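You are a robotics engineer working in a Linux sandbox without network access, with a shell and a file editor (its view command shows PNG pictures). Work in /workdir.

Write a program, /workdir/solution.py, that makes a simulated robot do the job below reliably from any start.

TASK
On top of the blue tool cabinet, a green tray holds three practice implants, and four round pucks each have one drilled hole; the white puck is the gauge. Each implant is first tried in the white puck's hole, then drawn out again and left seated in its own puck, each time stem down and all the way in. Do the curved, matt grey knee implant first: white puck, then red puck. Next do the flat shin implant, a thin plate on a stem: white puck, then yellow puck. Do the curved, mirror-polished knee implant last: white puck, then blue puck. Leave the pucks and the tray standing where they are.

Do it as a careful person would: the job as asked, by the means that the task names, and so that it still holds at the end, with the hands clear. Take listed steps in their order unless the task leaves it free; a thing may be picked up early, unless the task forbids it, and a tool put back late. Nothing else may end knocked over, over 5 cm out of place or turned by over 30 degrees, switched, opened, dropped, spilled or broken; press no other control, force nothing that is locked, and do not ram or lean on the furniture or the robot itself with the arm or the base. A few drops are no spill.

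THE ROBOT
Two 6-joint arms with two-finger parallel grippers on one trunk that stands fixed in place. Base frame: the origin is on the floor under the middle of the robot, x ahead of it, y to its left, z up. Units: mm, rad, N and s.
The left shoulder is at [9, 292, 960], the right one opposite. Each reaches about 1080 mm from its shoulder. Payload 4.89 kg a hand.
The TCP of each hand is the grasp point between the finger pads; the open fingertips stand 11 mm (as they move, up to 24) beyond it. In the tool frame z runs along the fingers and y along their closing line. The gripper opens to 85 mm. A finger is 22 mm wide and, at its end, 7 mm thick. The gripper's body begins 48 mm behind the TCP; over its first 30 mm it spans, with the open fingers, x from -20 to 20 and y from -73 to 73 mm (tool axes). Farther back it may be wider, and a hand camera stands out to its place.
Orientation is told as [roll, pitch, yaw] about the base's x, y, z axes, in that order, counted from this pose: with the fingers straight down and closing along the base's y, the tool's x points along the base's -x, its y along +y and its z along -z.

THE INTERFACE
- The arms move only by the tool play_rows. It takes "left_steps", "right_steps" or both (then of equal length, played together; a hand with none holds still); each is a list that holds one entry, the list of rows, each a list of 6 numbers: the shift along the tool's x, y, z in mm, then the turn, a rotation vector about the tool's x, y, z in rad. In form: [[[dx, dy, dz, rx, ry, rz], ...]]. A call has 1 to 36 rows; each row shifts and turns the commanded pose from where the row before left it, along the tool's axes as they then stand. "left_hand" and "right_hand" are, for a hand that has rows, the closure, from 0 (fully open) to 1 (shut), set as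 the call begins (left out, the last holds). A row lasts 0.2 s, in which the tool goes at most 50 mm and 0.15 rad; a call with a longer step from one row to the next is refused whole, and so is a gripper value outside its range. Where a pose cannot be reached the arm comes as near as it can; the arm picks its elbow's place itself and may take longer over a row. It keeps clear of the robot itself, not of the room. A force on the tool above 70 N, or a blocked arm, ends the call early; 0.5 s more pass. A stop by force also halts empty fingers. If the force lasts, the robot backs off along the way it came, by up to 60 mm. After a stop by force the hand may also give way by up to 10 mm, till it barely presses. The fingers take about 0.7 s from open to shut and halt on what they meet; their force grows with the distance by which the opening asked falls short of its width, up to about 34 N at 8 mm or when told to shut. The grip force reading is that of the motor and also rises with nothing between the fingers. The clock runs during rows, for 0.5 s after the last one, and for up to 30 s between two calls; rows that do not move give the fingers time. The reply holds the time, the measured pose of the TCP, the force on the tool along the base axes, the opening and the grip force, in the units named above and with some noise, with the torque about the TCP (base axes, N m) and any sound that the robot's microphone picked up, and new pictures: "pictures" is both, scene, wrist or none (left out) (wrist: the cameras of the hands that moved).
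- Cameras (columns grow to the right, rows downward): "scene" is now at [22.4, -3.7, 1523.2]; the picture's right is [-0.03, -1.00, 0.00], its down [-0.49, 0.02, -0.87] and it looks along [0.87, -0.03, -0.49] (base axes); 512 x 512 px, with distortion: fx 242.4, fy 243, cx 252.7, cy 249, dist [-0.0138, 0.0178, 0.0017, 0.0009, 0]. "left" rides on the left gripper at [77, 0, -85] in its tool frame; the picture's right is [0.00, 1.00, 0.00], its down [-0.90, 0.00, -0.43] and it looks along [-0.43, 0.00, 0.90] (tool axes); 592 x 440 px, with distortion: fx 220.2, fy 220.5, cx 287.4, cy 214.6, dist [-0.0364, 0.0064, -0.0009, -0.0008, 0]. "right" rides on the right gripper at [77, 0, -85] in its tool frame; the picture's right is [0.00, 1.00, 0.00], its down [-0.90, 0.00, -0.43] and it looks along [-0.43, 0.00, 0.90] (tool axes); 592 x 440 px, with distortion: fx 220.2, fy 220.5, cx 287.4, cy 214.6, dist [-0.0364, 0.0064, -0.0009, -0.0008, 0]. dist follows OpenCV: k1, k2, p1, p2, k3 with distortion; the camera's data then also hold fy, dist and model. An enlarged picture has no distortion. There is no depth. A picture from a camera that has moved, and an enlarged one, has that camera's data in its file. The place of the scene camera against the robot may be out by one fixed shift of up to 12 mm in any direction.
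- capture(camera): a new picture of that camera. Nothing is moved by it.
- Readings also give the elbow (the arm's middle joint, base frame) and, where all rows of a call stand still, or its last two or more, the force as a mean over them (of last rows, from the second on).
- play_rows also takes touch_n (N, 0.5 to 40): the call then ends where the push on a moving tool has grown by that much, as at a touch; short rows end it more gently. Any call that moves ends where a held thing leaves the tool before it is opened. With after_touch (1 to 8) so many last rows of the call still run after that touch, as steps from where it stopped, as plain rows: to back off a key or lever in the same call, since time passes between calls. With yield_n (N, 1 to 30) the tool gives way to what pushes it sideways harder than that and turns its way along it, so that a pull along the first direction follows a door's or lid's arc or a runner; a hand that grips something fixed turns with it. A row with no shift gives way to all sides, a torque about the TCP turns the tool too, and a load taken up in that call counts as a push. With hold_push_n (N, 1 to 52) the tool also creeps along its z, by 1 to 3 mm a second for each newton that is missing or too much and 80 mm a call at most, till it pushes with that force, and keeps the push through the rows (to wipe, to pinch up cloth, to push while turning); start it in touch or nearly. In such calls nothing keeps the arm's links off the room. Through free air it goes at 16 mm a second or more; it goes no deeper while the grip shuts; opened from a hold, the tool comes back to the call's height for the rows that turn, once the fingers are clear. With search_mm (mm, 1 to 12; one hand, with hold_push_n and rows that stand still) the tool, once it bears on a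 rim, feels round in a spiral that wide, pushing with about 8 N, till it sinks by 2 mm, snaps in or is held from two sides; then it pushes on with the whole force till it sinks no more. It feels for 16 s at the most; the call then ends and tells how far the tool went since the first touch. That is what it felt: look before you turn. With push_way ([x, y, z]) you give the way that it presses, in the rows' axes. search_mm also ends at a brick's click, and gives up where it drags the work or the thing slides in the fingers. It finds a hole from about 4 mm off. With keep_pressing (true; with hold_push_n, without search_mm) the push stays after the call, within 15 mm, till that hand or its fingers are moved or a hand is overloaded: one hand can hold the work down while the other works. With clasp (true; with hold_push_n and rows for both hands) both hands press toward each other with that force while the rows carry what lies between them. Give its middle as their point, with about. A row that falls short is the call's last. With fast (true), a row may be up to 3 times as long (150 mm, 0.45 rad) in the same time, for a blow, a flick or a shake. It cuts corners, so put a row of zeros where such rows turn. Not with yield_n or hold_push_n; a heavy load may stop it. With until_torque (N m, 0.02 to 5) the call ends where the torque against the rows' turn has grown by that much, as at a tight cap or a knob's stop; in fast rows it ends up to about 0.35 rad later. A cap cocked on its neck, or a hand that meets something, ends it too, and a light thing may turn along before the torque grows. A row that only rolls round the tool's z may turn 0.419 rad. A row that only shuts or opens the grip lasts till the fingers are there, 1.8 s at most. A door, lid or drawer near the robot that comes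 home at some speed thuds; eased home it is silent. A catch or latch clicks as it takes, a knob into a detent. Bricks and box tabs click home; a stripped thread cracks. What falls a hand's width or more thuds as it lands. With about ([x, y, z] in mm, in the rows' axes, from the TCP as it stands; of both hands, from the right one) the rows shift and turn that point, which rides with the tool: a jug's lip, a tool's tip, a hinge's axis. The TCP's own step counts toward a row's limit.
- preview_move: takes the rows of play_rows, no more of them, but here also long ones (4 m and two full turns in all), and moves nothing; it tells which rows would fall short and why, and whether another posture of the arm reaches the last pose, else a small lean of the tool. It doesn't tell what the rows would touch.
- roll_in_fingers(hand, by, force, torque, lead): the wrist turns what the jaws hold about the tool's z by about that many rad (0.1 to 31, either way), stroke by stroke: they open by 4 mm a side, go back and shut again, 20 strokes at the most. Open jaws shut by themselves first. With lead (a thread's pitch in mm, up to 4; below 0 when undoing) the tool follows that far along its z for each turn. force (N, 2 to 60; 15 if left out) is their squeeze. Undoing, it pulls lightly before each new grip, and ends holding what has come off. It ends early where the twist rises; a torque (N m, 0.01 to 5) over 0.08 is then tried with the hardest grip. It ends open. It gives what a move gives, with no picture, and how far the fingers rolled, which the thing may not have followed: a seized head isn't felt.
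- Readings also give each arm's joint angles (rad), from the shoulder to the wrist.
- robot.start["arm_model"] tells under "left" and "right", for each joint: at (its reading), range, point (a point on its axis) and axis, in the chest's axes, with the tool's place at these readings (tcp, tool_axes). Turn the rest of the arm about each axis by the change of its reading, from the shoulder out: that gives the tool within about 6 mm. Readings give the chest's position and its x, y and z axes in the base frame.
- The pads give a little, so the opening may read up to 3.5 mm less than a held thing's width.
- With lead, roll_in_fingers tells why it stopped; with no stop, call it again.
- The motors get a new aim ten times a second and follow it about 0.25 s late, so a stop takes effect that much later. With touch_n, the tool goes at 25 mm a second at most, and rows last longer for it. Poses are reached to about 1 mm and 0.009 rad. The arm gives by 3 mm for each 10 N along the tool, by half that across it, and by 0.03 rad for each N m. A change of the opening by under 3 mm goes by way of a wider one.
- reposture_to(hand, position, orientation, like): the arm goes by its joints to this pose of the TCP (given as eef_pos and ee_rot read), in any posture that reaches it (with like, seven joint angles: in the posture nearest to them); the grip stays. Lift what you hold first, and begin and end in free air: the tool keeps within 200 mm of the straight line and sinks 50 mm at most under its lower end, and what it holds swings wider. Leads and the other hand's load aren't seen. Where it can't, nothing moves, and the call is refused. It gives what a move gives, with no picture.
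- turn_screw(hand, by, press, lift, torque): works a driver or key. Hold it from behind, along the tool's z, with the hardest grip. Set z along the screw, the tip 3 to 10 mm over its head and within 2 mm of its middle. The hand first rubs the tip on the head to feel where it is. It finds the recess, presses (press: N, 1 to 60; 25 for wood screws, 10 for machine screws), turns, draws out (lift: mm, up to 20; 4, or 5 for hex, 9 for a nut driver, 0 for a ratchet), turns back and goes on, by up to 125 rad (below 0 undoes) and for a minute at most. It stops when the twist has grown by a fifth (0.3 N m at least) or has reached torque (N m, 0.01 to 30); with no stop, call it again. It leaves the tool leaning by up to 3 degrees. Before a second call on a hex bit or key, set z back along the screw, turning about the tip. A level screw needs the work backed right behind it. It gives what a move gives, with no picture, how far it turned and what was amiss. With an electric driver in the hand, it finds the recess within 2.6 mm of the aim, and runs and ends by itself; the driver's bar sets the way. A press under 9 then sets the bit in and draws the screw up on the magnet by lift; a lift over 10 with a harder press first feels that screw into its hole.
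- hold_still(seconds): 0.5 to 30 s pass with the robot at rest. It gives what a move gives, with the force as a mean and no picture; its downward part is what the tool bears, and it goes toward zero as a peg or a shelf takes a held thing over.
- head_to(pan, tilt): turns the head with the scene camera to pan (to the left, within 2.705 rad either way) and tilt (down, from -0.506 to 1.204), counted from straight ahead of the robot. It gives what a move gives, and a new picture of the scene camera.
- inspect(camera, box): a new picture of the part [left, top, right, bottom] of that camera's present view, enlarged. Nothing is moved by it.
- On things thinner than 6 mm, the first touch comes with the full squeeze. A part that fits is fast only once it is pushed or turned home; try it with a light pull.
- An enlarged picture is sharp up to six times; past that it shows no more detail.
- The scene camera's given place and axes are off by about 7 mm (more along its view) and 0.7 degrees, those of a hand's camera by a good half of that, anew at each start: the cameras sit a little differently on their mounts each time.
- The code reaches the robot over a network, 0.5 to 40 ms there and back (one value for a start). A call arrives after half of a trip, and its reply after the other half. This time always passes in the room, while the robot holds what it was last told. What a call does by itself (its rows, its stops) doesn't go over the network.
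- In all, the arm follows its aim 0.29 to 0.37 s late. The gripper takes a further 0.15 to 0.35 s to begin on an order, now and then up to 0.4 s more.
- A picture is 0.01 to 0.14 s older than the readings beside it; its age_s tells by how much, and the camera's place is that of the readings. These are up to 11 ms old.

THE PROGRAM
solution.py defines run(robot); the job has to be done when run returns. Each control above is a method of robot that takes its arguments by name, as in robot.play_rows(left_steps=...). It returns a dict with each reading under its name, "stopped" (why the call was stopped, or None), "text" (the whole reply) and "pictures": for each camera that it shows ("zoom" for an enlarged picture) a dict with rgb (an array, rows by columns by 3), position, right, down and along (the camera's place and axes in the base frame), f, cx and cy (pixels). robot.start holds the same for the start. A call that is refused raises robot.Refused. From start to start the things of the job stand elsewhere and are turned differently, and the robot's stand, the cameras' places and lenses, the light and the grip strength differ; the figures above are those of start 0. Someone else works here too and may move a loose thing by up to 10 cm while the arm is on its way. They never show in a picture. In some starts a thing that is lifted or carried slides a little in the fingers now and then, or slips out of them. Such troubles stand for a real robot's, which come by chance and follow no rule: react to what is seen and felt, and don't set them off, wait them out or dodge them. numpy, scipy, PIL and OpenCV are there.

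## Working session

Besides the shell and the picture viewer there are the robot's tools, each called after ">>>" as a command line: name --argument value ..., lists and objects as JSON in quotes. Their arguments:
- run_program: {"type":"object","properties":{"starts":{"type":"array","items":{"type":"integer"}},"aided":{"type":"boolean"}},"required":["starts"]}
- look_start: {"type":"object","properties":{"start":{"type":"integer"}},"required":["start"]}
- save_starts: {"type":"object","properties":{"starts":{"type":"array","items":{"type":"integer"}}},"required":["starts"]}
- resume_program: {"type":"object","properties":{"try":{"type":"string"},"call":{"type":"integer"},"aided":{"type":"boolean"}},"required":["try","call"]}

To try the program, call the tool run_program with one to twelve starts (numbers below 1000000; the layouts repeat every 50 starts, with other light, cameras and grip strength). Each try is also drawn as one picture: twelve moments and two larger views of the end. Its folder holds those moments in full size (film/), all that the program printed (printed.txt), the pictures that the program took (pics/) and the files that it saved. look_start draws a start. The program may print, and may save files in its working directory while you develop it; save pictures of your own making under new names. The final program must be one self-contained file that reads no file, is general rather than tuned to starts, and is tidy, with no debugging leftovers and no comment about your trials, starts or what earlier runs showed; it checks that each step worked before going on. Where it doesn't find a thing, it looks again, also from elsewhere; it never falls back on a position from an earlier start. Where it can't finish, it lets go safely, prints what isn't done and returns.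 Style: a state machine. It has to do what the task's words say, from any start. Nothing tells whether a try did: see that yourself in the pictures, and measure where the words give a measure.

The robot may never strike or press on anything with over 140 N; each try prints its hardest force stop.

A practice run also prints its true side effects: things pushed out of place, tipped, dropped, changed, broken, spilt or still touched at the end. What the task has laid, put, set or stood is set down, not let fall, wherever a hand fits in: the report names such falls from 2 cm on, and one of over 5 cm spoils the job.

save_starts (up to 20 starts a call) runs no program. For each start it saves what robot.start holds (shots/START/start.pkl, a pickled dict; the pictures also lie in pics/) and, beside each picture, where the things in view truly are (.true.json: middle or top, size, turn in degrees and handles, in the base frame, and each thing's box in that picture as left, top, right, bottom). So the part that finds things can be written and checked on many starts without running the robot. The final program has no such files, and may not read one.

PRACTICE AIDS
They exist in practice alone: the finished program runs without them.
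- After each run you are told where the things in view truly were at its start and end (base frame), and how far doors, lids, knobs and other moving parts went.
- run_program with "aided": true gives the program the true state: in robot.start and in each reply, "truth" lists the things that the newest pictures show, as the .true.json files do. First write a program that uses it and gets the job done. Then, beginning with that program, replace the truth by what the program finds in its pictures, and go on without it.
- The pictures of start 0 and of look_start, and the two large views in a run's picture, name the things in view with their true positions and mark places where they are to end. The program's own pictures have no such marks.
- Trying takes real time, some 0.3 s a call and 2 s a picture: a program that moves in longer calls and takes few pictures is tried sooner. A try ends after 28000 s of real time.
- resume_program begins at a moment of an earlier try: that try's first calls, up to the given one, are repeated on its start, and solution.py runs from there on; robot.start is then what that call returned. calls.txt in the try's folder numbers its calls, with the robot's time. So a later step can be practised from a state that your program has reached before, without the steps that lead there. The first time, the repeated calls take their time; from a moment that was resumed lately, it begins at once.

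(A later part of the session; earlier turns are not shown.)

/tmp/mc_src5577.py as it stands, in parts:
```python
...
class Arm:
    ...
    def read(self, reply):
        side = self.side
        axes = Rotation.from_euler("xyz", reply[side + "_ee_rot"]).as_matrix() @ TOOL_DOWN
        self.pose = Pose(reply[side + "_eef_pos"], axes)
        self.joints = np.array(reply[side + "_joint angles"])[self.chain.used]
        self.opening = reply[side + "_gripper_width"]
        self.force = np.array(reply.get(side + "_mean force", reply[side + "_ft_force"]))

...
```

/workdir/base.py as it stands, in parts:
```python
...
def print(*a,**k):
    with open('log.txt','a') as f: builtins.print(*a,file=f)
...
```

```bash
cd /workdir && cat src/g_plan.py src/b_arm.py
```

```text
# ---------------------------------------------------------------- grips

X, Y = np.eye(3)[:2]
STANDOFF = 60.0
LET_GO = 16
LIFT, HOVER = HOLE_DEPTH + 12, HOLE_DEPTH + 36
BEST_LEAN = 0.45
# How an implant may be laid on the mat: a cost, and its tilt from upright as a rotation vector.
KNEE_RESTS = [(0, (np.pi / 2, 0, 0)), (0, (-np.pi / 2, 0, 0))]
SHIN_RESTS = [(cost, (0, side * tilt, 0)) for cost, tilt in ((0, 1.23), (0.4, 1.42), (0.8, 1.62)) for side in (-1, 1)]


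class Grip:
    """A way to hold an implant: the tool's pose in the implant's frame, the width there, the opening before."""

    def __init__(self, solid, contact, closing, way_in, width, bite, room, cost):
        axes = np.array([np.cross(closing, way_in), closing, way_in]).T
        self.solid, self.tool = solid, Pose(contact + way_in * (bite - fingertip(width)), axes)
        self.width, self.gape, self.cost = width, min(width + room, FULL_OPENING), cost

    def resembles(self, other):
        return self.width == other.width and self.tool.R[:, 2] @ other.tool.R[:, 2] > 0.95

    def is_free(self):
        """Whether the open hand can come in along its fingers, and shut, without meeting the implant elsewhere."""
        points = self.tool.inverse()(self.solid.skin[::2])[:, None]
        boxes, shut = hand_boxes(self.gape), hand_boxes(self.width + 4)
        within = np.all((points[..., :2] > boxes[:, 0, :2] - 1) & (points[..., :2] < boxes[:, 1, :2] + 1), -1)
        return not np.any(within & (points[..., 2] < boxes[:, 1, 2] + 4)
                          | np.all((points > shut[:, 0]) & (points < shut[:, 1]), -1))

    def aiming_cost(self):
        """How ill the hold suits putting the stem in a hole under the eye of the hand's own camera."""
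        lean, eye = np.arccos(np.clip(-self.tool.R[2, 2], -1, 1)), self.tool(CAMERA_MOUNT.p)
        tip = np.array([[0, 0, 0], [0, 0, 7]]) + 8 * unit(eye * (1, 1, 0))
        if lean > 1.15 or eye[2] < 30 or self.solid.hides(tip, eye).any():
            return np.inf
        return 1.5 * abs(lean - BEST_LEAN) + 0.2 * (eye[0] > 50)


def grips_about(solid, contact, closing, width, cost, bites):
    """Grips at one pair of contacts, from all round the closing line."""
    grips = []
    for lean, side, (bite, room, extra) in itertools.product(
            np.arange(-20, 22) * 0.15, (1, -1), ((bites[0], 24, 0), (bites[0], 12, 0.5), (bites[1], 24, 0.4), (bites[1], 12, 0.9))):
        way_in = np.sin(lean) * np.cross(closing, UP) - np.cos(lean) * UP
        grips.append(Grip(solid, np.array(contact, float), side * closing, way_in, width, bite, room, cost + extra))
    return grips


def stem_grips(solid, heights):
    return [grip for height in heights for yaw in np.arange(12) * np.pi / 12
            for grip in grips_about(solid, (0, 0, height), turn(UP * yaw) @ X, 12, 1.0, (18, 10))]


def pinches(solid, edge, closing, inward, width):
    """Grips on a thin part, over its edge."""
    return [Grip(solid, np.array(edge, float), side * closing, turn(closing * skew) @ inward, width, bite, room, 1.5 + abs(skew) + extra)
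            for side, skew in itertools.product((1, -1), (0, -0.35, 0.35, -0.7, 0.7))
            for bite, room, extra in ((15, 18, 0), (15, 11, 0.4), (10, 18, 0.5), (10, 11, 0.9))]


def knee_grips(solid):
    grips = stem_grips(solid, (13, 24))
    for angle in np.radians([0, -30, 30, -60, 60, -88, 90]):
        outward = np.array([np.sin(angle), 0, np.cos(angle)])
        grips += grips_about(solid, 49 * UP + 23.5 * outward, Y, 60, abs(angle), (20, 11))
        for side in (-1, 1):
            grips += pinches(solid, 49 * UP + 23.5 * outward + side * 30 * Y, outward, -side * Y, 10)
    for y in (-14, 14):
        grips += grips_about(solid, (0, y, 49), X, 57, 1.0, (18, 9))
    return grips


def shin_grips(solid):
    grips = stem_grips(solid, (13, 22)) + grips_about(solid, (0, 0, 49), Y, 69, 1.0, (14, 7))
    for y, cost in ((0, 0), (-10, 0.6), (10, 0.6)):
        grips += grips_about(solid, (0.4, y, 49), X, 43, cost, (15, 8))
    for x, y in shin_outline()[::2]:
        grips += pinches(solid, (x, y, 49.2), UP, -unit((x, 0.7 * y, 0)), 5.5)
    return grips


# ---------------------------------------------------------------- planning moves

HEADROOM = 22.0


class Terrain:
    """The heights of the cabinet's top, its rim, the wall behind it and the things on it."""

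    CELL = 2.0

    def __init__(self, top, level, things):
        self.top, self.level, self.things = top, level, things
        heights = np.full(((MAP_HIGH - MAP_LOW) / self.CELL).astype(int), level, np.float32)
        if top is not None:
            (front, right), (back, left) = self.cells(top)
            heights[:, :right - 30] = heights[:, left + 30:] = level + 200
            heights[front - 5:back + 5, right - 30:left + 30] = level + 15
            heights[front + 9:back - 9, right + 9:left - 9] = level
            heights[back - 4:] = level + 1000
        for thing in things:
            skin = thing.pose(thing.solid.skin)
            np.maximum.at(heights, tuple(self.cells(skin).T), skin[:, 2].astype(np.float32))
        self.tight, self.wide = (cv2.dilate(heights, cv2.getStructuringElement(cv2.MORPH_ELLIPSE, (k, k))) for k in (3, 9))

    def cells(self, points):
        return ((np.clip(points[:, :2], MAP_LOW, MAP_HIGH - 1) - MAP_LOW) / self.CELL).astype(int)

    def crowding(self, points):
        """A cost for how near the points come to anything; infinite where they touch."""
        cells = tuple(self.cells(points).T)
        if np.min(points[:, 2] - self.tight[cells]) < 1.5:
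            return np.inf
        return float(np.clip(1 - np.min(points[:, 2] - self.wide[cells]) / 4, 0, 1)) * 0.7

    def free_places(self):
        """The roomiest places on the mat, each with a cost."""
        room, places = cv2.distanceTransform(np.uint8(self.tight < self.level + 2), cv2.DIST_L2, 5) * self.CELL, []
        room[:self.cells(self.top)[0, 0] + 10] = 0
        while len(places) < 4 and room.max() > 48:
            row, column = np.unravel_index(room.argmax(), room.shape)
            places.append((max(0, 110 - room.max()) / 80, np.r_[MAP_LOW + np.array([row, column]) * self.CELL, self.level]))
            cv2.circle(room, (int(column), int(row)), 40, 0, -1)
        return places

    def tallest(self, start, end):
        """The top of the tallest thing that is near the line between two places, or may be put there."""
        line = np.linspace(start[:2], end[:2], 12)
        near = [thing for thing in self.things if np.linalg.norm(line - thing.middle[:2], axis=1).min() < 140 + thing.solid.radius]
        return max([self.level + 46] + [thing.surface[:, 2].max() for thing in near])

    def route(self, arm, joints, start, end, body, margin=0.14):
        """Poses that take the body (points in the tool's frame) over everything to the end, and the joints there."""
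        floor, middle = self.tallest(start.p, end.p) + HEADROOM, (start.p + end.p) / 2

        def lack(pose):
            return max(0.0, floor - pose(body)[:, 2].min())

        easy = Pose(middle, leaning(0.3, heading(middle - arm.shoulder)))
        for inward, by_way_of in itertools.product((0, 0.6), ([], [easy])):
            corners = [arm.drawn_up(pose, lack(pose), inward) for pose in [start] + by_way_of + [end]]
            dip = max(lack(a.toward(b, share)) for a, b in zip(corners, corners[1:]) for share in (0.25, 0.5, 0.75))
            poses = [arm.drawn_up(pose, dip, inward) for pose in corners] + [end]
            course = arm.chain.follow(joints, start, poses, margin)
            if course:
                passed = [arm.chain.wrist_points(q) for q in course]
                passed += [low.toward(high, share)(body) for low, high in ((start, poses[0]), (end, poses[-2]))
                           for share in (0.3, 0.6) if inward]
                if self.crowding(np.vstack(passed)) < np.inf:
                    return poses, course[-1]
        return None

    def pushes(self, arm, implant, distance=35):
        """Starts and ends of strokes with the shut fingers that shift a lying implant into free room, the best first."""
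        centre, points, options = implant.pose(implant.solid.centre), implant.surface, []
        with_implant = Terrain(self.top, self.level, self.things + [implant])
        for angle, rise, lean in itertools.product(np.arange(16) * np.pi / 8, (-8, 0, 8), (0.1, 0.45)):
            way, axes = turn(UP * angle) @ X, leaning(lean, heading(centre - arm.shoulder))
            behind = np.max((centre - points) @ way) + 20
            start = Pose(centre - behind * way + rise * UP - fingertip(0) * axes[:, 2], axes)
            end, pushed = start.shifted((20 + distance) * way), points + distance * way
            margins = [np.min(np.abs(self.top - place[:2])) for place in (centre, centre + distance * way)]
            cost = np.mean(np.clip(self.tight[tuple(self.cells(pushed).T)] - pushed[:, 2], 0, 10)) + arm.strain(start) + rise / 40
            cost += with_implant.crowding(start(hand_points(0))) + max(0, 80 - margins[1]) / 40
            cost += self.crowding(np.vstack([start.toward(end, share)(hand_points(0)) for share in (0.25, 0.5, 0.75, 1)]))
            if cost < np.inf and margins[1] > min(margins[0] - 3, 60):
                options.append((cost, start, end))
        return [option[1:] for option in sorted(options, key=lambda option: option[0])]

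    def best_goal(self, arm, joints, start, tool, width, goals, body, limit=np.inf):
        """The cheapest of the goals to which a hold can take the implant from the start: its cost and pose, or None."""
        options = []
        for cost, goal in goals.open_to(tool, width, self.level):
            if cost < limit:
                end = goal @ tool
                options.append((cost + arm.strain(end) + 0.1 * start.gap(end)[1], goal, end))
        best, tries = None, 0
        for cost, goal, end in sorted(options, key=lambda option: option[0]):
            if cost >= limit or tries == 6:
                break
            cost += self.crowding(sweep(end, width, width + LET_GO))
            if cost < limit:
                tries += 1
                way = self.route(arm, joints, start, end.raised(HOVER), body)
                if way and arm.chain.follow(way[1], end.raised(HOVER), [end, backed_off(end)]) and goals.leads_on(goal):
                    best, limit = (cost, goal), cost
        return best

    def best_grasp(self, arms, implant, goals, good_enough=0.0):
        """The cheapest arm and grip that take the implant to one of the goals, or None."""
        options = []
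        for grip in implant.grips:
            if (implant.pose.R @ grip.tool.R[:, 2])[2] < -0.2 and not (goals.aimed and grip.aiming_cost == np.inf):
                pose = implant.pose @ grip.tool
                cost = grip.cost + sum(grip.resembles(bad) for bad in implant.bad_grips)
                cost += self.crowding(sweep(pose, grip.width, grip.gape)) + (grip.aiming_cost if goals.aimed else 0)
                if cost < np.inf and grip.is_free:
                    least = min([cost for cost, _ in goals.open_to(grip.tool, grip.width, self.level)], default=np.inf)
                    options += [(cost + least + arm.strain(pose) + 0.05 * arm.parked, least, arm, grip, pose) for arm in arms]
        best, limit = None, np.inf
        for cost, least, arm, grip, pose in sorted(options, key=lambda option: option[0]):
            if cost >= limit - good_enough:
                break
            way = self.route(arm, arm.joints, arm.pose, backed_off(pose), hand_points(grip.gape))
            course = way and arm.chain.follow(way[1], backed_off(pose), [pose, pose.raised(LIFT)])
            if course:
                body = np.vstack([hand_points(grip.width), grip.tool.inverse()(implant.solid.skin[::5])])
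                found = self.best_goal(arm, course[-1], pose.raised(LIFT), grip.tool, grip.width, goals, body, limit - cost + least)
                if found:
                    best, limit = (arm, grip), cost - least + found[0]
        return best


class Goals:
    """Poses (each with a cost) in which an implant may be put; aimed ones need the stem's tip in sight."""

    def __init__(self, choices, aimed, leads_on=lambda goal: True):
        self.choices, self.aimed, self.leads_on = choices, aimed, functools.cache(leads_on)
        tilts = np.reshape([np.r_[goal.R[2], goal.p[2]] for _, goal in choices], (-1, 4))
        self.tilts, self.which = np.unique(tilts.round(3), axis=0, return_inverse=True)

    def open_to(self, tool, width, level):
        """Those in which a hand that holds it so comes from above and stays over the level."""
        lowest = np.min(sweep(tool, width, width + LET_GO) @ self.tilts[:, :3].T, 0) + self.tilts[:, 3]
        usable = (lowest > level + 1.5) & (self.tilts[:, :3] @ tool.R[:, 2] < -0.2)
        return list(itertools.compress(self.choices, usable[self.which.ravel()]))


def backed_off(tool, distance=STANDOFF):
    return tool.shifted(-distance * tool.R[:, 2])


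def sweep(tool, width, gape):
    """Points of the hand as it comes in along its fingers and closes."""
    return np.vstack([tool(hand_points(width))] + [backed_off(tool, back)(hand_points(min(gape, FULL_OPENING))) for back in (0, 12, 30)])


def viewpoint(target, distance, slant, yaw):
    """The tool's pose that has its camera look at the target, slant off the vertical, toward the heading yaw."""
    axes = leaning(slant - CAMERA_TILT, yaw)
    return Pose(target - axes @ (distance * CAMERA_MOUNT.R[:, 2] + CAMERA_MOUNT.p), axes)


# ---------------------------------------------------------------- the arms

CAMERA_TILT = 0.444
CAMERA_MOUNT = Pose([77, 0, -85], turn([0, -CAMERA_TILT, 0]) @ turn(UP * np.pi / 2))
FULL_OPENING = 85.0
STILL = [0.0] * 6
TOUCHED = "row's line"


class Kinematics:
    """The arm's chain as robot.start tells it, in the base frame."""

    def __init__(self, model, chest):
        self.used = [i for i, axis in enumerate(model["axis"]) if np.any(axis)]
        self.at = np.array(model["at"])[self.used]
        self.low, self.high = np.array(model["range"])[self.used].T
        self.points = chest(model["point"])[self.used]
        self.axes = unit(np.array(model["axis"])[self.used] @ chest.R.T)
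        self.tool = chest @ Pose(model["tcp"], Rotation.from_matrix(np.array(model["tool_axes"]).T).as_matrix())

    def forward(self, q):
        R, p = np.eye(3), np.zeros(3)
        points, axes = np.empty((6, 3)), np.empty((6, 3))
        for i in range(6):
            points[i], axes[i] = R @ self.points[i] + p, R @ self.axes[i]
            R = R @ turn(self.axes[i] * (q[i] - self.at[i]))
            p = points[i] - R @ self.points[i]
        return Pose(p, R) @ self.tool, points, axes

    def wrist_points(self, q):
        """Points round the housings of the wrist's joints."""
        tool, points, _ = self.forward(q)
        centres = np.vstack([points[3:], tool([0, 0, -242])])
        return (centres[:, None] + 62 * np.vstack([np.eye(3), -np.eye(3)])).reshape(-1, 3)

    def solve(self, pose, q, margin):
        """Joint angles near q that give the pose with a margin (rad) from limits and singular postures, or None."""
        for _ in range(25):
            tool, points, axes = self.forward(q)
            miss = np.r_[(pose.p - tool.p) / 300, cv2.Rodrigues(pose.R @ tool.R.T)[0].ravel()]
            if np.abs(miss).max() < 1e-3:
                inside = np.all(q > self.low + margin) and np.all(q < self.high - margin)
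                return q if inside and q[2] > 2.5 * margin and abs(np.sin(q[4])) > 2 * margin else None
            J = np.vstack([np.cross(axes, tool.p - points).T / 300, axes.T])
            step = np.linalg.solve(J.T @ J + 1e-4 * np.eye(6), J.T @ miss)
            q = q + step * min(1.0, 0.5 / np.abs(step).max())
        return None

    def follow(self, q, start, poses, margin=0.14):
        """The joint angles all along straight moves through the poses, or None."""
        course = []
        for pose in poses:
            far, angle = start.gap(pose)
            count = int(max(far / 70, angle / 0.35)) + 1
            for k in range(1, count + 1):
                q = self.solve(start.toward(pose, k / count), q, margin)
                if q is None:
                    return None
                course.append(q)
            start = pose
        return course


class Arm:
    """One arm with its gripper and camera; it keeps track of the commanded pose."""

    def __init__(self, robot, side):
        start = robot.start
        self.robot, self.side = robot, side
        chest = Pose(start["chest position"], np.array(start["chest axes"]).T)
        self.chain = Kinematics(start["arm_model"][side], chest)
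        self.lens = start["pictures"][side]
        self.shoulder = self.chain.points[0]
        self.mount_error, self.calibrated, self.parked = Pose(), False, False
        self.read(start)
        self.aim = self.pose

    def read(self, reply):
        side = self.side
        axes = Rotation.from_euler("xyz", reply[side + "_ee_rot"]).as_matrix() @ TOOL_DOWN
        self.pose = Pose(reply[side + "_eef_pos"], axes)
        self.joints = np.array(reply[side + "_joint angles"])[self.chain.used]
        self.opening = reply[side + "_gripper_width"]
        self.force = np.array(reply.get(side + "_mean force", reply[side + "_ft_force"]))

    def strain(self, tool):
        """A cost for how far out and how far off its easy posture the arm has to go for the pose."""
        stretch = np.linalg.norm(tool([0, 0, -242]) - self.shoulder)
        ease = Pose(tool.p, leaning(0.4, heading(tool.p - self.shoulder))).gap(tool)[1]
        return np.inf if stretch > 910 else max(0, stretch - 600) / 1000 + max(0, stretch - 800) / 100 + 0.15 * ease ** 2

    def drawn_up(self, tool, rise, inward):
        """The pose raised, and brought toward the shoulder by a share of the rise."""
        return tool.shifted(rise * (UP + inward * unit((self.shoulder - tool.p) * (1, 1, 0))))

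    def play(self, rows, closure=None, **options):
        if closure is not None:
            options[self.side + "_hand"] = float(closure)
        reply = self.robot.play_rows(**{self.side + "_steps": [rows]}, **options)
        self.read(reply)
        return reply["stopped"]

    def move(self, poses, step=45.0, rest=0, **options):
        """Straight moves through the poses; returns why they were stopped, or None."""
        poses = [poses] if isinstance(poses, Pose) else poses
        stops, last = [], self.aim
        for pose in poses:
            far, angle = last.gap(pose)
            count = max(1, int(np.ceil(max(far / step, angle / min(0.14, step / 280)))))
            stops += [last.toward(pose, k / count) for k in range(1, count + 1)]
            last = pose
        stops += [last] * rest
        for first in range(0, len(stops), 36):
            course = [self.aim] + stops[first:first + 36]
            steps = [a.inverse() @ b for a, b in zip(course, course[1:])]
            stopped = self.play([np.r_[s.p, turn_vector(s.R)].round(5).tolist() for s in steps], **options)
            self.aim = course[-1]
            if stopped and TOUCHED in stopped:
                way = unit(course[-1].p - course[0].p)
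                self.aim = self.aim.shifted(way * ((self.pose.p - self.aim.p) @ way))
            far, angle = self.aim.gap(self.pose)
            if not stopped and (far > 15 or angle > 0.06):
                stopped = "the arm fell short"
            if stopped:
                break
        if far > 3.5 or angle > 0.025 or (stopped and TOUCHED not in stopped):
            self.aim = self.pose
        return stopped

    def reposture(self, pose):
        """Goes to the pose by the joints, into a posture like the one at the start."""
        orientation = Rotation.from_matrix(pose.R @ TOOL_DOWN).as_euler("xyz").tolist()
        like = list(self.robot.start[self.side + "_joint angles"])
        self.read(self.robot.reposture_to(hand=self.side, position=pose.p.tolist(), orientation=orientation, like=like))
        self.aim = self.pose

    def grip(self, opening):
        self.play([STILL], closure=np.clip(1 - opening / FULL_OPENING, 0, 1))

    def camera(self, tool=None):
        return (tool or self.pose) @ CAMERA_MOUNT @ self.mount_error

    def picture(self):
        return View(self.robot.capture(camera=self.side)["pictures"][self.side], self)

    def close_up(self, points, margin=8.0):
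        """An enlarged picture that takes in the points with a margin (mm) round them."""
        whole = View(self.lens, pose=self.camera())
        pixels, size = whole.project(points), np.array(whole.size)
        margin = margin * whole.f[0] / max(whole.depth(points).min(), 60)
        low, high = pixels.min(0) - margin, pixels.max(0) + margin
        span = size * np.clip(((high - low) / size).max(), 1 / 6, 0.99)
        corner = np.clip((low + high - span) / 2, 0, size - 1 - span)
        box = [int(v) for v in np.r_[corner, corner + span]]
        return View(self.robot.inspect(camera=self.side, box=box)["pictures"]["zoom"], self)
```

```bash
cd /workdir && sed -n 268,346p src/h_job.py; cat dev.py e8.py e10.py falls.py
```

```text
# ---------------------------------------------------------------- the job

STEPS = [("matt knee", "white"), ("matt knee", "red"), ("shin", "white"), ("shin", "yellow"),
         ("polished knee", "white"), ("polished knee", "blue")]
PATIENCE = 12


def likeliest_hole(misses, sight):
    """How far beside the place seen the hole most likely is, after the tip has met the rim at these misses.

    A camera errs most along its line of sight, and the height of the touches tells by how much.
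    """
    places = np.stack(np.meshgrid(*[np.linspace(-6, 6, 49)] * 2), -1)
    centre = 0.8 * sight[:2] / sight[2] * np.mean([miss[2] - HOLE_DEPTH for miss in misses] or [0])
    chance = (1 + np.sum((places - centre) ** 2, -1) / 2) ** -2
    for miss in misses:
        chance *= 1 - 0.85 * np.exp(-(np.linalg.norm(places - miss[:2], axis=-1) / 1.1) ** 4)
    chance = cv2.GaussianBlur(chance, (0, 0), 2.5)
    return np.r_[places[np.unravel_index(chance.argmax(), chance.shape)], 0]


class Job(Workplace):
    """The state machine: each state is a method that returns the next one."""

    def __init__(self, robot):
        super().__init__(robot)
        self.steps, self.setbacks, self.touches = list(STEPS), 0, []
        self.puck = self.goal = self.straight_in = self.last_place = None

    def run(self):
        state = self.survey
        while state:
            log("==", state.__name__, self.steps[:1], self.arm.side)  #D
            try:
                state = state()
            except (Dropped, Hindered, self.robot.Refused) as trouble:
                print(f"{state.__name__}: {trouble}")
                log("!!", state.__name__, trouble)  #D
                state = self.after_trouble(state)
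        for name, colour in self.steps:
            print(f"Not done: the {name} into the {colour} puck.")

    def after_trouble(self, state):
        self.setbacks += 1
        if state == self.finish:
            return self.finish if self.setbacks <= PATIENCE + 4 else None
        if self.setbacks > PATIENCE:
            return self.lay_down if self.hold and state != self.lay_down else self.finish
        if not self.implant:
            return self.overview if all(arm.calibrated for arm in self.arms) else self.survey
        if self.hold:
            return self.carry if self.setbacks % 4 else self.lay_down
        return self.search

    def survey(self):
        """Finds the cabinet's top, the tray and the pucks roughly: from the head, else with the hands' cameras."""
        for arm in self.arms:
            self.use(arm)
        self.park()
        needed = {self.tray, self.pucks["white"]}
        for pan, tilt in ((0.0, 0.65), (0.3, 0.5), (-0.3, 0.8)):
            needed -= set(self.take_stock(View(self.robot.head_to(pan=pan, tilt=tilt)["pictures"]["scene"]), True))
            if not needed:
                return self.calibrate
        for arm in self.arms:
            self.use(arm)
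            self.travel(Pose([380, arm.shoulder[1] / 4, self.level + 330], leaning(0, 0)))
            needed -= set(self.take_stock(arm.picture(), True))
            if not needed:
                return self.calibrate
        raise Hindered("not in sight: " + ", ".join(holder.name for holder in needed))

    def calibrate(self):
        """Finds how each hand's camera sits on its mount, from several views of the gauge puck."""
        gauge = self.pucks["white"]
        for arm in self.arms:
            if arm.calibrated:
                continue


import pickle, builtins, time as _time, traceback, os
_T0=_time.process_time(); _N=[0]; _REC=[]; _NOW=[0]
np.set_printoptions(precision=3,suppress=True,linewidth=200,legacy='1.25')
def log(*a):
    with open('log.txt','a') as f: builtins.print(*a,*( ['  [call %d t %.0f cpu %.0f]'%(len(_REC),_NOW[0],_time.process_time()-_T0)] if a[0] in('==','!!') else []),file=f)
def show(name,views,things,scene):
    for v in views:
        im=(255*(v.rgb/255)**.75).astype(np.uint8)
        for t in things:
            if t.pose:
                for x,y in v.project(t.edges(v,scene)[0]): cv2.circle(im,(int(x*16),int(y*16)),9,(255,0,0),-1,cv2.LINE_AA,4)
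        _N[0]+=1; n='v%03d_%s.jpg'%(_N[0],name.replace(' ','_')); cv2.imwrite(n,im[...,::-1])
        with open('log.txt','rb+') as f: f.seek(-1,2); f.write((' <%d>\n'%_N[0]).encode())
def keep_case(job,views,place):
    if os.environ.get('REPLAY'): return
    pickle.dump(dict(name=job.implant.name,place=place,top=job.top,level=job.level,things={t.name:t.pose and (t.pose.p,t.pose.R) for t in job.things},side=job.arm.side,puck=job.puck.name,
      views=[dict(pic=dict(position=v.told.p,right=v.told.R[:,0],down=v.told.R[:,1],along=v.told.R[:,2],f=v.f[0],fy=v.f[1],cx=v.centre[0],cy=v.centre[1],rgb=v.rgb),err=(job.arm.mount_error.p,job.arm.mount_error.R)) for v in views]),open('case%03d.pkl'%_N[0],'wb'))
def _pack(r):
    r=dict(r); r['pictures']={k:dict(p,rgb=cv2.imencode('.png',p['rgb'])[1]) for k,p in (r.get('pictures') or {}).items()}; return r
class _Rec:
    def __init__(s,robot): s._r=robot; s.start=robot.start; s.Refused=robot.Refused
    def __getattr__(s,n):
        def call(**k):
            try: r=getattr(s._r,n)(**k)
            except s.Refused as e: _REC.append((n,k,str(e))); raise
            _REC.append((n,k,_pack(r))); _NOW[0]=r.get('time',_NOW[0]); return r
        return call
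_run=run
def run(robot):
    log('start')
    try: _run(_Rec(robot))
    except Exception: log('CRASH',traceback.format_exc()); print('CRASH')
    finally:
        log('==','end')
        if not os.environ.get('REPLAY'): pickle.dump((_pack(robot.start),_REC),open('rec.pkl','wb'))
# recovery test: lets each implant fall once on purpose, somewhere on its way (dev only)
_rng=np.random.default_rng(); _carry=Job.carry
def carry(self):
    done=self.__dict__.setdefault('_dropped',{}); name=self.implant.name
    want=done.setdefault(name,['white','white','own'][_rng.integers(3)])
    if want and (want=='white')==(self.steps[0][1]=='white') and self.choose_goal(self.seats()):
        done[name]=None; share=float(np.clip(_rng.uniform(-0.15,1.15),0,1))
        end=self.tool_at(HOLE_DEPTH+36); mid=self.arm.aim.toward(end,share).at_height(max(end.p[2],self.arm.aim.p[2])+(15 if 0<share<1 else 0)).shifted(np.r_[_rng.normal(0,2,2),0])
        if self.travel(mid):
            log('   TEST DROP',name,round(share,2),self.implant.pose.p.round(0)); self.arm.grip(85); self.arm.play([STILL]*8); self.hold=None
            raise Dropped('test drop')
    return _carry(self)
Job.carry=carry
# forces one nudge after each test drop (use after e8.py)
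_plan=Job.plan
def plan(self):
    nxt=_plan(self); done=self.__dict__.setdefault('_nudged',set())
    if self.steps and not self.implant.holder and self.implant.name not in done:
        done.add(self.implant.name); log('   TEST NUDGE',self.implant.middle.round()); return self.nudge
    return nxt
Job.plan=plan
import glob,re,sys,pickle,numpy as np
np.set_printoptions(precision=0,suppress=True,linewidth=200)
for f in sorted(sum([glob.glob(f'/workdir/runs/{n}_*/log.txt') for n in sys.argv[1:]],[])):
    L=open(f).read().split('\n'); rec=pickle.load(open(f[:-7]+'rec.pkl','rb'))[1]; top=None; side='right'; c0=0
    for i,l in enumerate(L):
        m=re.match(r'\s+overview \[(.*?)\]',l)
        if m: top=np.array(m[1].split(),float)
        m=re.match(r"== (\w+) \[\('(.*?)', '(.*?)'\)\] (\w+)\s+\[call (\d+)",l)
        if m: st,name,puck,side,c0=m.groups(); c0=int(c0)
        m=re.match(r'!! (\w+) (test drop|the .* has left).*call (\d+)',l)
        if m:
            c=int(m[3]); calls=[(k,r) for n,k,r in rec[max(0,c0-6):c] if n=='play_rows' and side+'_steps' in k]
            j=next((j for j,(k,r) in enumerate(calls) if 'left the tool' in (r['stopped'] or '')),len(calls)-1)
            a,b=calls[j-1][1][side+'_eef_pos'],calls[j][1][side+'_eef_pos']; row=re.search(r'row (\d+)',calls[j][1]['stopped'] or '')
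            end=None
            for x in L[i:i+200]:
                e=re.match(r'\s+examine .*?\] \[(.*?)\] middle \[(.*?)\] axis \[(.*?)\]',x)
                if e: end=(np.array(e[2].split(),float),float(e[3].split()[2]))
                if x.startswith('== plan'): break
                if 'not to be found' in x: end=None; break
            print(f[14:25],name[:4],puck[:3],st,'T' if 'test' in m[2] else 'nat','tcp',np.array(a) if row else '',np.array(b),row and '%s/%d'%(row[1],len(calls[j][0][side+'_steps'][0])),'front',top[0] if top is not None else '','->',('%s az %.1f d %d'%(*end,np.linalg.norm(end[0][:2]-b[:2]))) if end else 'LOST')
```

```bash
cd /workdir && cat src/a_geom.py src/d_solid.py; python falls.py 011 013 014 016 018
```

```text
import functools
import itertools

import cv2
import numpy as np
from scipy import ndimage
from scipy.spatial.transform import Rotation

# ---------------------------------------------------------------- geometry

UP = np.array([0.0, 0.0, 1.0])
TOOL_DOWN = np.diag([-1.0, 1.0, -1.0])


def unit(v):
    v = np.asarray(v, float)
    return v / np.maximum(np.linalg.norm(v, axis=-1, keepdims=True), 1e-12)


def turn(vector):
    return cv2.Rodrigues(np.asarray(vector, float))[0]


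def turn_vector(matrix):
    return Rotation.from_matrix(matrix).as_rotvec()


class Pose:
    """A rigid placement: axes R (as columns) and origin p."""

    def __init__(self, p=(0, 0, 0), R=None):
        self.p = np.array(p, float)
        self.R = np.eye(3) if R is None else np.array(R, float)

    def __matmul__(self, other):
        return Pose(self.p + self.R @ other.p, self.R @ other.R)

    def __call__(self, points):
        return np.asarray(points, float) @ self.R.T + self.p

    def inverse(self):
        return Pose(-self.R.T @ self.p, self.R.T)

    def shifted(self, shift):
        return Pose(self.p + shift, self.R)

    def raised(self, height):
        return self.shifted(UP * height)

    def at_height(self, z):
        return self.raised(z - self.p[2])

    def nudged(self, step, about):
        """Shifted by step[:3] and turned by step[3:] about the given point."""
        R = turn(step[3:])
        return Pose(about + R @ (self.p - about) + step[:3], R @ self.R)

    def gap(self, other):
        cosine = (np.trace(self.R.T @ other.R) - 1) / 2
        return np.linalg.norm(self.p - other.p), np.arccos(np.clip(cosine, -1, 1))

    def toward(self, other, share):
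        swing = turn_vector(self.R.T @ other.R)
        return Pose(self.p + share * (other.p - self.p), self.R @ turn(share * swing))


def upright(p, yaw=0.0):
    return Pose(p, turn(UP * yaw))


def leaning(lean, yaw):
    """Tool axes with the fingers tipped forward by lean, forward being the heading yaw."""
    return turn(UP * yaw) @ turn([0, -lean, 0]) @ TOOL_DOWN


def heading(vector):
    return np.arctan2(vector[1], vector[0])


# ---------------------------------------------------------------- shapes

HOLE_DEPTH = 26.0
PUCK_HOLES = [(0, 0, 20)]
TRAY_HOLES = [(x, y, 8) for x in (-42.5, 42.5) for y in (-85, 0, 85)]


def passage(points, eye, low, high):
    """The way from each point to the eye, and the distances along it at which it enters and leaves a box."""
    way = unit(eye - points) + 1e-9
    ends = np.stack([(low - points) / way, (high - points) / way])
    return way, np.maximum(ends.min(0).max(-1), 0), np.minimum(ends.max(0).min(-1), np.linalg.norm(eye - points, axis=-1))


class Solid:
    """A body made of tubes, each a grid of rings [along, round, xyz] that is closed at both ends."""

    def __init__(self, tubes, cell=0.5, spacing=2.0, creases=True):
        edges, skin = [], []
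        for tube in tubes:
            tube = np.concatenate([tube[:1] * 0 + tube[0].mean(0), tube, tube[:1] * 0 + tube[-1].mean(0)])
            beside = np.roll(tube, -1, 1)
            faces = np.cross(beside[1:] - tube[:-1], tube[1:] - beside[:-1])
            faces = unit(faces * np.sign(np.sum(faces * (tube[:-1] + beside[1:] - 2 * tube.mean((0, 1))))))
            for group in ((tube[1:-1], beside[1:-1], faces[:-1], faces[1:]),
                          (tube[:-1], tube[1:], faces, np.roll(faces, 1, 1))):
                edges.append(np.stack(group, 2).reshape(-1, 4, 3))
            skin.append(np.stack([tube[:-1], beside[:-1], tube[1:], beside[1:]], 2).reshape(-1, 4, 3))
        a, b, n1, n2 = np.concatenate(edges).transpose(1, 0, 2)
        length = np.linalg.norm(b - a, axis=1)
        count = np.ceil(length / spacing - 1e-6).astype(int) * (np.sum(n1 * n2, 1) < 0.99999)
        which = np.repeat(np.arange(len(a)), count)
        share = (np.arange(len(which)) - np.repeat(np.cumsum(count) - count, count) + 0.5) / count[which]
        self.points = a[which] + (b - a)[which] * share[:, None]
        self.spans = (b - a)[which] / count[which, None]
        self.n1, self.n2 = n1[which], n2[which]
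        self.sharp = creases & (np.sum(self.n1 * self.n2, 1) < 0.6)
        self.fill(np.concatenate(skin), cell)

    def fill(self, quads, cell):
        self.cell, self.low = cell, quads.min((0, 1)) - 2 * cell
        self.high = quads.max((0, 1)) + 2 * cell
        self.middle, self.radius = (self.low + self.high) / 2, np.linalg.norm(self.high - self.low) / 2
        filled = np.zeros(np.ceil((self.high - self.low) / cell).astype(int) + 1, bool)
        sides = [np.maximum(np.linalg.norm(quads[:, k] - quads[:, 0], axis=1),
                            np.linalg.norm(quads[:, 3] - quads[:, 3 - k], axis=1)) for k in (1, 2)]
        counts = 2 ** np.ceil(np.log2(np.array(sides).T / (0.6 * cell) + 2)).astype(int)
        for nu, nv in np.unique(counts, axis=0):
            u, v = (w.ravel() for w in np.meshgrid(np.linspace(0, 1, nu), np.linspace(0, 1, nv)))
            blend = np.stack([(1 - u) * (1 - v), u * (1 - v), (1 - u) * v, u * v], 1)
            dots = blend @ quads[np.all(counts == (nu, nv), 1)]
            filled[tuple(np.rint((dots.reshape(-1, 3) - self.low) / cell).astype(int).T)] = True
        self.filled = ndimage.binary_fill_holes(filled)
        dots = np.argwhere(filled) * cell + self.low
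        self.skin = dots[np.unique(np.floor((dots - self.low) / 2) @ (1e6, 1e3, 1), return_index=True)[1]]
        self.centre = self.skin.mean(0)

    def holds(self, points):
        index = np.rint((points - self.low) / self.cell).astype(int)
        index = np.clip(index, 0, np.array(self.filled.shape) - 1)
        return self.filled[index[..., 0], index[..., 1], index[..., 2]]

    def hides(self, points, eye):
        """Whether the body stands between the points and the eye (both in its own frame)."""
        way, near, far = passage(points, eye, self.low, self.high)
        hidden, passes = np.zeros(len(points), bool), near < far
        if passes.any():
            along = np.linspace(near[passes], far[passes], 40).T
            hidden[passes] = self.holds(points[passes, None] + way[passes, None] * along[..., None]).any(1)
        return hidden

    def edges(self, eye):
        """Samples of the outlines and creases that the eye sees: points, directions across them, lengths."""
        rays = unit(self.points - eye)
        s1, s2 = np.sum(self.n1 * rays, 1), np.sum(self.n2 * rays, 1)
        rim = s1 * s2 < 0
        index = np.flatnonzero(rim | (self.sharp & (s1 < 0) & (s2 < 0)))
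        across = np.cross(self.spans[index], rays[index])
        length, outward, rim = np.linalg.norm(across, axis=1), unit(self.n1[index] + self.n2[index]), rim[index]
        across = unit(across * np.sign(np.sum(across * outward, 1) + 1e-9)[:, None])
        beside = self.points[index] + np.where(rim[:, None], across, outward) * 2.2 * self.cell
        seen = ~self.hides(beside, eye) & (length > 0.15)
        seen &= ~(rim & self.holds(beside + rays[index] * 4 * self.cell))
        return self.points[index[seen]], across[seen], length[seen]


def lathe(profile, at=(0, 0), sides=32):
    angle = np.arange(sides) * 2 * np.pi / sides
    return np.array([np.c_[at[0] + r * np.cos(angle), at[1] + r * np.sin(angle), np.full(sides, z)] for r, z in profile])


def prism(outline, levels):
    return np.array([np.c_[outline, np.full(len(outline), z)] for z in levels])


def block(low, high):
    corners = [(low[0], low[1]), (high[0], low[1]), (high[0], high[1]), (low[0], high[1])]
    return prism(np.array(corners, float), (low[2], high[2]))


def knee_solid():
    """The knee implant: a C-shaped shell round the y axis, notched toward -x, its stem's tip at the origin."""
    first, last, notch = np.radians([-103.7, 117.1, -14.6])
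    tail = np.array([0, 0.4, 1.3, 3, 5.5, 9]) / 28
    angles = np.r_[first + tail, np.radians([-74, -66, -58, -50, -42]), notch - np.array([6, 3.6, 1.8, 0.6, 0]) / 28,
                   np.radians(np.linspace(-9, 90, 12)), last - tail[::-1]]
    arc, rings = np.linspace(0, np.pi / 2, 5), []
    for angle in angles:
        from_end = min(angle - first, last - angle) * 28
        corner = (6.6 if angle < 0 else 8.8) * (1 - np.sqrt(1 - (1 - min(from_end / 9, 1)) ** 2))
        cleft = np.sqrt(1 - (1 - np.clip((notch - angle) * 28 / 9, 0, 1)) ** 2)
        inner, outer = 8.7 * cleft + corner * (angle < 0), 29.87 - corner
        lining = min(19.4 / max(np.cos(angle), 0.1), 21.8 / max(abs(np.sin(angle)), 0.1),
                     20.3 / max(np.cos(abs(angle) - np.pi / 4), 0.1))
        scale = min(1, (outer - inner) / 15)
        shoulder, lip = 6.9 * scale, 6.2 * cleft * scale + 0.5
        y = np.r_[outer - shoulder * (1 - np.cos(arc)), np.linspace(outer - shoulder, inner + lip, 7)[1:-1],
                  inner + lip * (1 - np.cos(arc[::-1]))]
        drop = np.r_[2.57 * (1 - np.sin(arc)), np.zeros(5), 1.6 * cleft * (1 - np.sin(arc[::-1]))]
        radius = 28.66 - 2 * np.exp(-(y / 9.5) ** 2) - drop - 1.07 * (1 - min(from_end / 6, 1)) ** 2
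        y, radius = np.r_[inner, outer, y], np.r_[lining, lining, np.maximum(radius, lining + 0.3)]
        rings.append(np.c_[radius * np.sin(angle), y, 49.12 + radius * np.cos(angle)])
    stem = lathe([(5, 0), (6, 1), (6, 56.3), (9.6, 66.5), (9.6, 69)], sides=24)
    solid = Solid([np.array(rings), np.array(rings) * (1, -1, 1), stem])
    solid.spans[(np.abs(solid.points[:, 1]) < 0.05) & (np.abs(solid.spans[:, 1]) < 0.05) & (solid.points[:, 2] > 30)] = 0
    return solid


def shin_outline():
    angle = np.linspace(0, 2 * np.pi, 48, endpoint=False)
    y = 34.7 * np.sign(np.sin(angle)) * np.abs(np.sin(angle)) ** 0.9
    return np.c_[np.maximum(23.3 * np.sign(np.cos(angle)) * np.abs(np.cos(angle)) ** 0.9, -15 - 0.36 * np.abs(y)), y]


def shin_solid():
    """The shin implant: a kidney-shaped plate, notched toward -x, its stem's tip at the origin."""
    outline = shin_outline()
    along = unit(np.roll(outline, -1, 0) - np.roll(outline, 1, 0))
    recess = outline + 2.3 * along[:, ::-1] * (-1, 1)
    plate = np.concatenate([prism(outline, (46.5, 52)), prism(recess, (52, 50.6))])
    fin = np.array([block((3, -1.3, 34.8), (6, 1.3, 34.8))[0], block((3, -1.3, 46.5), (21.3, 1.3, 46.5))[0]])
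    stem = lathe([(5, 0), (6, 1), (6, 34), (8.4, 44), (8.4, 46)], sides=24)
    return Solid([plate, stem, upright((0, 0, 0), 1.83)(fin), upright((0, 0, 0), -1.83)(fin)])


def puck_solid():
    profile = [(44.6, 0), (46, 1.4), (46, 18.6), (44.6, 20), (16, 20), (16, 45.1), (15.1, 46), (7.9, 46), (6.9, 45), (6.9, 20)]
    return Solid([lathe(profile, sides=48)], creases=False)


def tray_solid():
    basin = [block((-87.5 + inset, -130 + inset, z), (87.5 - inset, 130 - inset, z))[0]
             for inset, z in ((0, 0), (0, 26.3), (5.8, 26.3), (5.8, 8))]
    boss = [(13.8, 7), (13.8, 33.2), (13, 34), (8.2, 34), (7.2, 33), (7.2, 8)]
    return Solid([np.array(basin)] + [lathe(boss, hole[:2], 24) for hole in TRAY_HOLES], cell=1.0, spacing=3.0)


def fingertip(opening):
    """How far the fingertips stand beyond the TCP."""
    return 11 + 0.91 * (np.sqrt(57 ** 2 - (opening / 2 - 4.5) ** 2) - 42.5)


def hand_boxes(opening):
    """The gripper as boxes [low corner, high corner] in the tool's frame."""
    half, tip = opening / 2, fingertip(opening)
    boxes = [((-20, -38, -100), (20, 38, -48)), ((-38, -38, -150), (38, 38, -85)), ((-60, -22, -135), (95, 22, -87))]
    for x, near, far, back, front in ((11, half, half + 7.5, tip - 38, tip), (8, half, half + 14, tip - 38, tip - 6),
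                                      (14, half - 3, half + 31, tip - 56, tip - 38),
                                      (20, 0, max(half + 31, 64), -84, tip - 52)):
        boxes += [((-x, near, back), (x, far, front)), ((-x, -far, back), (x, -near, front))]
    return np.array(boxes, float)


@functools.cache
def hand_points(opening):
    """Points on the edges of the gripper's boxes, and on their middle lines."""
    points = []
    for low, high in hand_boxes(opening):
        for axis in range(3):
            counts = [int((high - low)[k] / 7) + 2 if k == axis else 3 for k in range(3)]
            points += itertools.product(*map(np.linspace, low, high, counts))
    return np.unique(np.round(points, 1), axis=0)
011_start0/ matt whi carry nat tcp [ 638. -185. 1079.] [ 589.  189. 1117.] 17/17 front  -> LOST
011_start7/ matt whi lift nat tcp [ 579. -311. 1041.] [ 578. -310. 1078.] 6/6 front  -> LOST
011_start8/ poli whi carry nat tcp [ 635.  -66. 1077.] [ 608.  155. 1117.] 11/11 front  -> LOST
013_start3/ matt whi carry T tcp  [ 600.   48. 1112.] None front 481.0 -> LOST
013_start4/ matt whi carry T tcp  [ 541. -229. 1128.] None front 427.0 -> [ 558. -190.  989.] az 0.5 d 42
013_start4/ shin whi carry T tcp  [ 583.   19. 1114.] None front 427.0 -> [510.  75. 976.] az 0.3 d 91
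013_start4/ poli whi lift nat tcp [ 524. -138. 1038.] [ 524. -138. 1076.] 6/6 front 427.0 -> [ 524. -138. 1006.] az 1.0 d 0
013_start4/ poli blu carry T tcp  [ 620.  138. 1128.] None front 427.0 -> [452. 101. 992.] az 0.0 d 171
014_start0/ matt whi carry nat tcp [ 639. -185. 1079.] [ 628.  -95. 1131.] 7/17 front 478.0 -> [ 645. -207.  996.] az 0.6 d 113
014_start0/ shin whi carry nat tcp [ 726. -100. 1061.] [ 690.  -27. 1123.] 8/17 front 478.0 -> [ 678. -111.  994.] az -1.0 d 85
014_start0/ shin whi lay_down nat tcp [ 666. -113. 1051.] [ 675.  -82. 1119.] 8/25 front 478.0 -> [ 678. -112.  994.] az -1.0 d 30
014_start0/ shin whi lay_down nat tcp [ 666. -114. 1053.] [ 677.  -68. 1120.] 9/25 front 478.0 -> [ 679. -113.  994.] az -1.0 d 44
014_start9/ matt red carry nat tcp [ 496.  158. 1090.] [ 560.   97. 1132.] 7/19 front 430.0 -> [630. 103. 998.] az -0.8 d 71
014_start9/ matt red lay_down nat tcp [ 625.  115. 1062.] [ 630.   62. 1059.] 30/30 front 430.0 -> [637.  17. 990.] az -0.0 d 45
014_start9/ shin yel lift nat tcp [ 494.  153. 1036.] [ 493.  152. 1074.] 6/6 front 430.0 -> [ 496.  157. 1006.] az 1.0 d 5
016_start24 poli whi carry nat tcp [ 551.  -16. 1078.] [ 542.  205. 1115.] 11/11 front 478.0 -> [650.  94. 997.] az -0.8 d 155
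018_start72 matt whi carry T tcp  [ 575. -172. 1127.] None front 478.0 -> [ 612. -241. 1004.] az -0.7 d 78
018_start72 shin whi carry T tcp  [ 582.   78. 1116.] None front 478.0 -> [607. 225. 973.] az 0.3 d 148
018_start72 poli whi carry T tcp  [ 580.   88. 1113.] None front 478.0 -> [ 579.   85. 1019.] az 1.0 d 3
018_start73 matt whi carry T tcp  [ 640. -128. 1129.] None front 478.0 -> [ 705. -194. 1005.] az -0.8 d 92
018_start73 matt whi lay_down nat tcp [ 804.   85. 1062.] [ 804.   84. 1004.] 19/26 front 478.0 -> [797. 196. 999.] az -1.0 d 112
018_start73 shin whi carry T tcp  [ 677.   25. 1112.] None front 478.0 -> [662.  46. 974.] az 0.3 d 25
018_start73 poli blu carry nat tcp [ 644.  134. 1089.] [ 766.  203. 1128.] 8/8 front 478.0 -> LOST
018_start74 matt red carry T tcp  [ 658.   79. 1129.] None front 478.0 -> [577.  62. 998.] az -0.9 d 82
018_start74 shin whi carry T tcp  [ 572.   94. 1114.] None front 478.0 -> [576. 107. 974.] az 0.3 d 13
018_start74 poli whi carry T tcp  [ 550.    2. 1129.] None front 478.0 -> LOST
018_start75 matt whi carry T tcp  [ 604.   20. 1131.] None front 478.0 -> [524. -77. 996.] az -0.7 d 125
018_start75 shin whi carry T tcp  [ 631.  -26. 1115.] None front 478.0 -> [627. -14. 979.] az 0.5 d 12
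018_start75 poli whi carry T tcp  [ 607.   74. 1130.] None front 478.0 -> LOST
018_start76 matt whi carry T tcp  [ 589.  -53. 1130.] None front 478.0 -> LOST
```

```bash
cd /workdir && ls shots | head -40 | tr '\n' ' '; cat mc.py | head -60; python - <<'E'
import json,glob
f=sorted(glob.glob('/workdir/shots/0/pics/*scene*.true.json'))[0]
print(open(f).read()[:1500])
E
```

```text
0 1 10 11 12 13 14 15 16 17 18 19 2 20 21 22 23 24 25 26 27 28 29 3 4 5 50 52 54 55 56 57 58 59 6 60 61 62 63 64 # offline Monte Carlo of the planner with a kinematic fake robot. python mc.py SEED0 COUNT [implant]
import sys,os
src=''.join(l for f in sorted(__import__('glob').glob('/workdir/src/*.py')) for l in open(f) if not l.rstrip().endswith('  #D'))
from tl import *
open('/tmp/mc_src%d.py'%os.getpid(),'w').write(src); exec(compile(src,'/tmp/mc_src%d.py'%os.getpid(),'exec'))
for n in ('knee_solid','shin_solid','puck_solid','tray_solid','knee_grips','shin_grips'): globals()[n]=functools.cache(globals()[n])
class Fake:
    class Refused(Exception): pass
    def __init__(s,st): s.start=st; s.r={k:v for k,v in st.items() if k!='pictures'}; s.job=None; s.short=0; s.rep=0
    def put(s,side,pose,q):
        s.r[side+'_eef_pos']=pose.p; s.r[side+'_ee_rot']=Rotation.from_matrix(pose.R@TOOL_DOWN).as_euler('xyz'); s.r[side+'_joint angles']=np.insert(q,2,0)
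    def play_rows(s,**k):
        side='left' if 'left_steps' in k else 'right'; arm=s.job.arms[side=='right']; pose,q=arm.aim,arm.joints; got=arm.pose
        if side+'_hand' in k: c=k[side+'_hand']; s.r[side+'_gripper_width']=(s.job.grip.width if s.job.grip else 0) if c==1 else 85*(1-c)
        for row in k[side+'_steps'][0]:
            pose=pose@Pose(row[:3],turn(row[3:])); n=arm.chain.solve(pose,q,0.0)
            if n is None: s.short+=1; break
            q,got=n,pose
        s.put(side,got,q); return dict(s.r,stopped=None)
    def reposture_to(s,hand,position,orientation,like):
        s.rep+=1; arm=s.job.arms[hand=='right']; p=Pose(position,Rotation.from_euler('xyz',orientation).as_matrix()@TOOL_DOWN)
        s.put(hand,p,arm.chain.solve(p,np.array(like)[arm.chain.used],0)); return dict(s.r,stopped=None)
def com(solid): return np.argwhere(solid.filled).mean(0)*solid.cell+solid.low
def settle(job,imp,pose,rng,n=1500,step=1.0):
    T=job.terrain(imp); H=cv2.erode(T.tight,cv2.getStructuringElement(cv2.MORPH_ELLIPSE,(3,3))); c=com(imp.solid); P=imp.solid.skin[::3]-c
    def h(x,R): W=P@R.T+np.r_[x,0]; return np.max(H[tuple(T.cells(W).T)]-W[:,2])
    x,R=pose(c)[:2],pose.R; e=h(x,R)
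    for i in range(n):
        a=step*10**rng.uniform(-1,0); x2=np.clip(x+rng.normal(0,2.5*a,2),job.top[0]+35,job.top[1]-35); R2=turn(rng.normal(0,.07*a,3))@R; e2=h(x2,R2)
        if e2<e-0.03*np.linalg.norm(x2-x)-1e-3: x,R,e=x2,R2,e2
    return Pose(np.r_[x,e]-R@c,R)
class Sim(Job):
    def sight(s,h): return True
    def sight_held(s,e=None): return True
    def sight_resting(s): return True
    def refit(s,*a): return True
    def search(s):
        s.arm.grip(85)
        if not s.implant.holder: s.implant.pose=settle(s,s.implant,s.implant.pose,s.rng,600,.6)
        s.use_nearest(s.implant.middle)
        for slant, swing in ((0.1, 0), (0.7, -1.1), (0.7, 1.1)): s.view_from(s.implant.middle, 230, slant, swing)
        return s.plan
    def nudge(s):
        P=s.terrain(s.implant).pushes(s.arm,s.implant)
        try: Job.nudge(s)
        except Hindered:
            if P: a,b=P[0]; s.implant.pose=s.implant.pose.shifted(unit(b.p-a.p)*30)
            raise
    def holder_of(s,i): return i.holder
    def insert(s):
        s.go(s.tool_at(0)); return s.release
Arm.close_up=lambda *a:None
def setup(start):
    st=pickle.load(open(f'/workdir/shots/{start}/start.pkl','rb')); rb=Fake(st); job=rb.job=Sim(rb); T={}
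    for c in ('scene','left','right'):
        for t in json.load(open(f'/workdir/shots/{start}/pics/000_{c}.true.json'))['things']: T[t['name']]=t
    try:
        for c,p in job.pucks.items(): p.pose=upright(T[c+' puck socket']['top']).at_height(960)
        job.tray.pose=upright(T['socket tray']['centre']).at_height(960)
        for n,k in (('matt knee','matt knee implant'),('shin','flat shin implant'),('polished knee','polished knee implant')):
{"time_s": 0.0, "things": [{"name": "matt knee implant", "centre": [639.0, -185.0, 1007.0], "size": [60.0, 57.0, 78.0], "yaw": 90.0, "tilt": 0, "foot_top_z": [968.0, 1046.0], "box": [294, 277, 316, 293]}, {"name": "white puck socket", "top": [589.0, 188.0, 980.0], "size": [14.0, 14.0], "yaw": -174.0}, {"name": "red puck socket", "top": [881.0, -120.0, 980.0], "size": [14.0, 14.0], "yaw": 90.0}, {"name": "flat shin implant", "centre": [725.0, -100.0, 994.0], "size": [70.0, 43.0, 52.0], "yaw": 90.0, "tilt": 0, "foot_top_z": [968.0, 1020.0], "box": [266, 267, 285, 279]}, {"name": "yellow puck socket", "top": [871.0, 80.0, 980.0], "size": [14.0, 14.0], "yaw": 90.0}, {"name": "polished knee implant", "centre": [639.0, -15.0, 1007.0], "size": [60.0, 57.0, 78.0], "yaw": 90.0, "tilt": 0, "foot_top_z": [968.0, 1046.0], "box": [244, 279, 263, 295]}, {"name": "blue puck socket", "top": [764.0, 267.0, 980.0], "size": [14.0, 14.0], "yaw": -153.0}, {"name": "socket tray", "centre": [681.0, -100.0, 977.0], "size": [260.0, 175.0, 34.0], "yaw": 90.0, "tilt": 0, "foot_top_z": [960.0, 994.0], "box": [239, 270, 321, 310]}, {"name": "carrier puck", "centre": [589.0, 188.0, 983.0], "size": [92.0, 92.0, 46.0], "yaw": -174.0, "tilt": 0, "foot_top_z": [960.0, 1006.0], "box": [174, 299, 205, 324]}]}
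```

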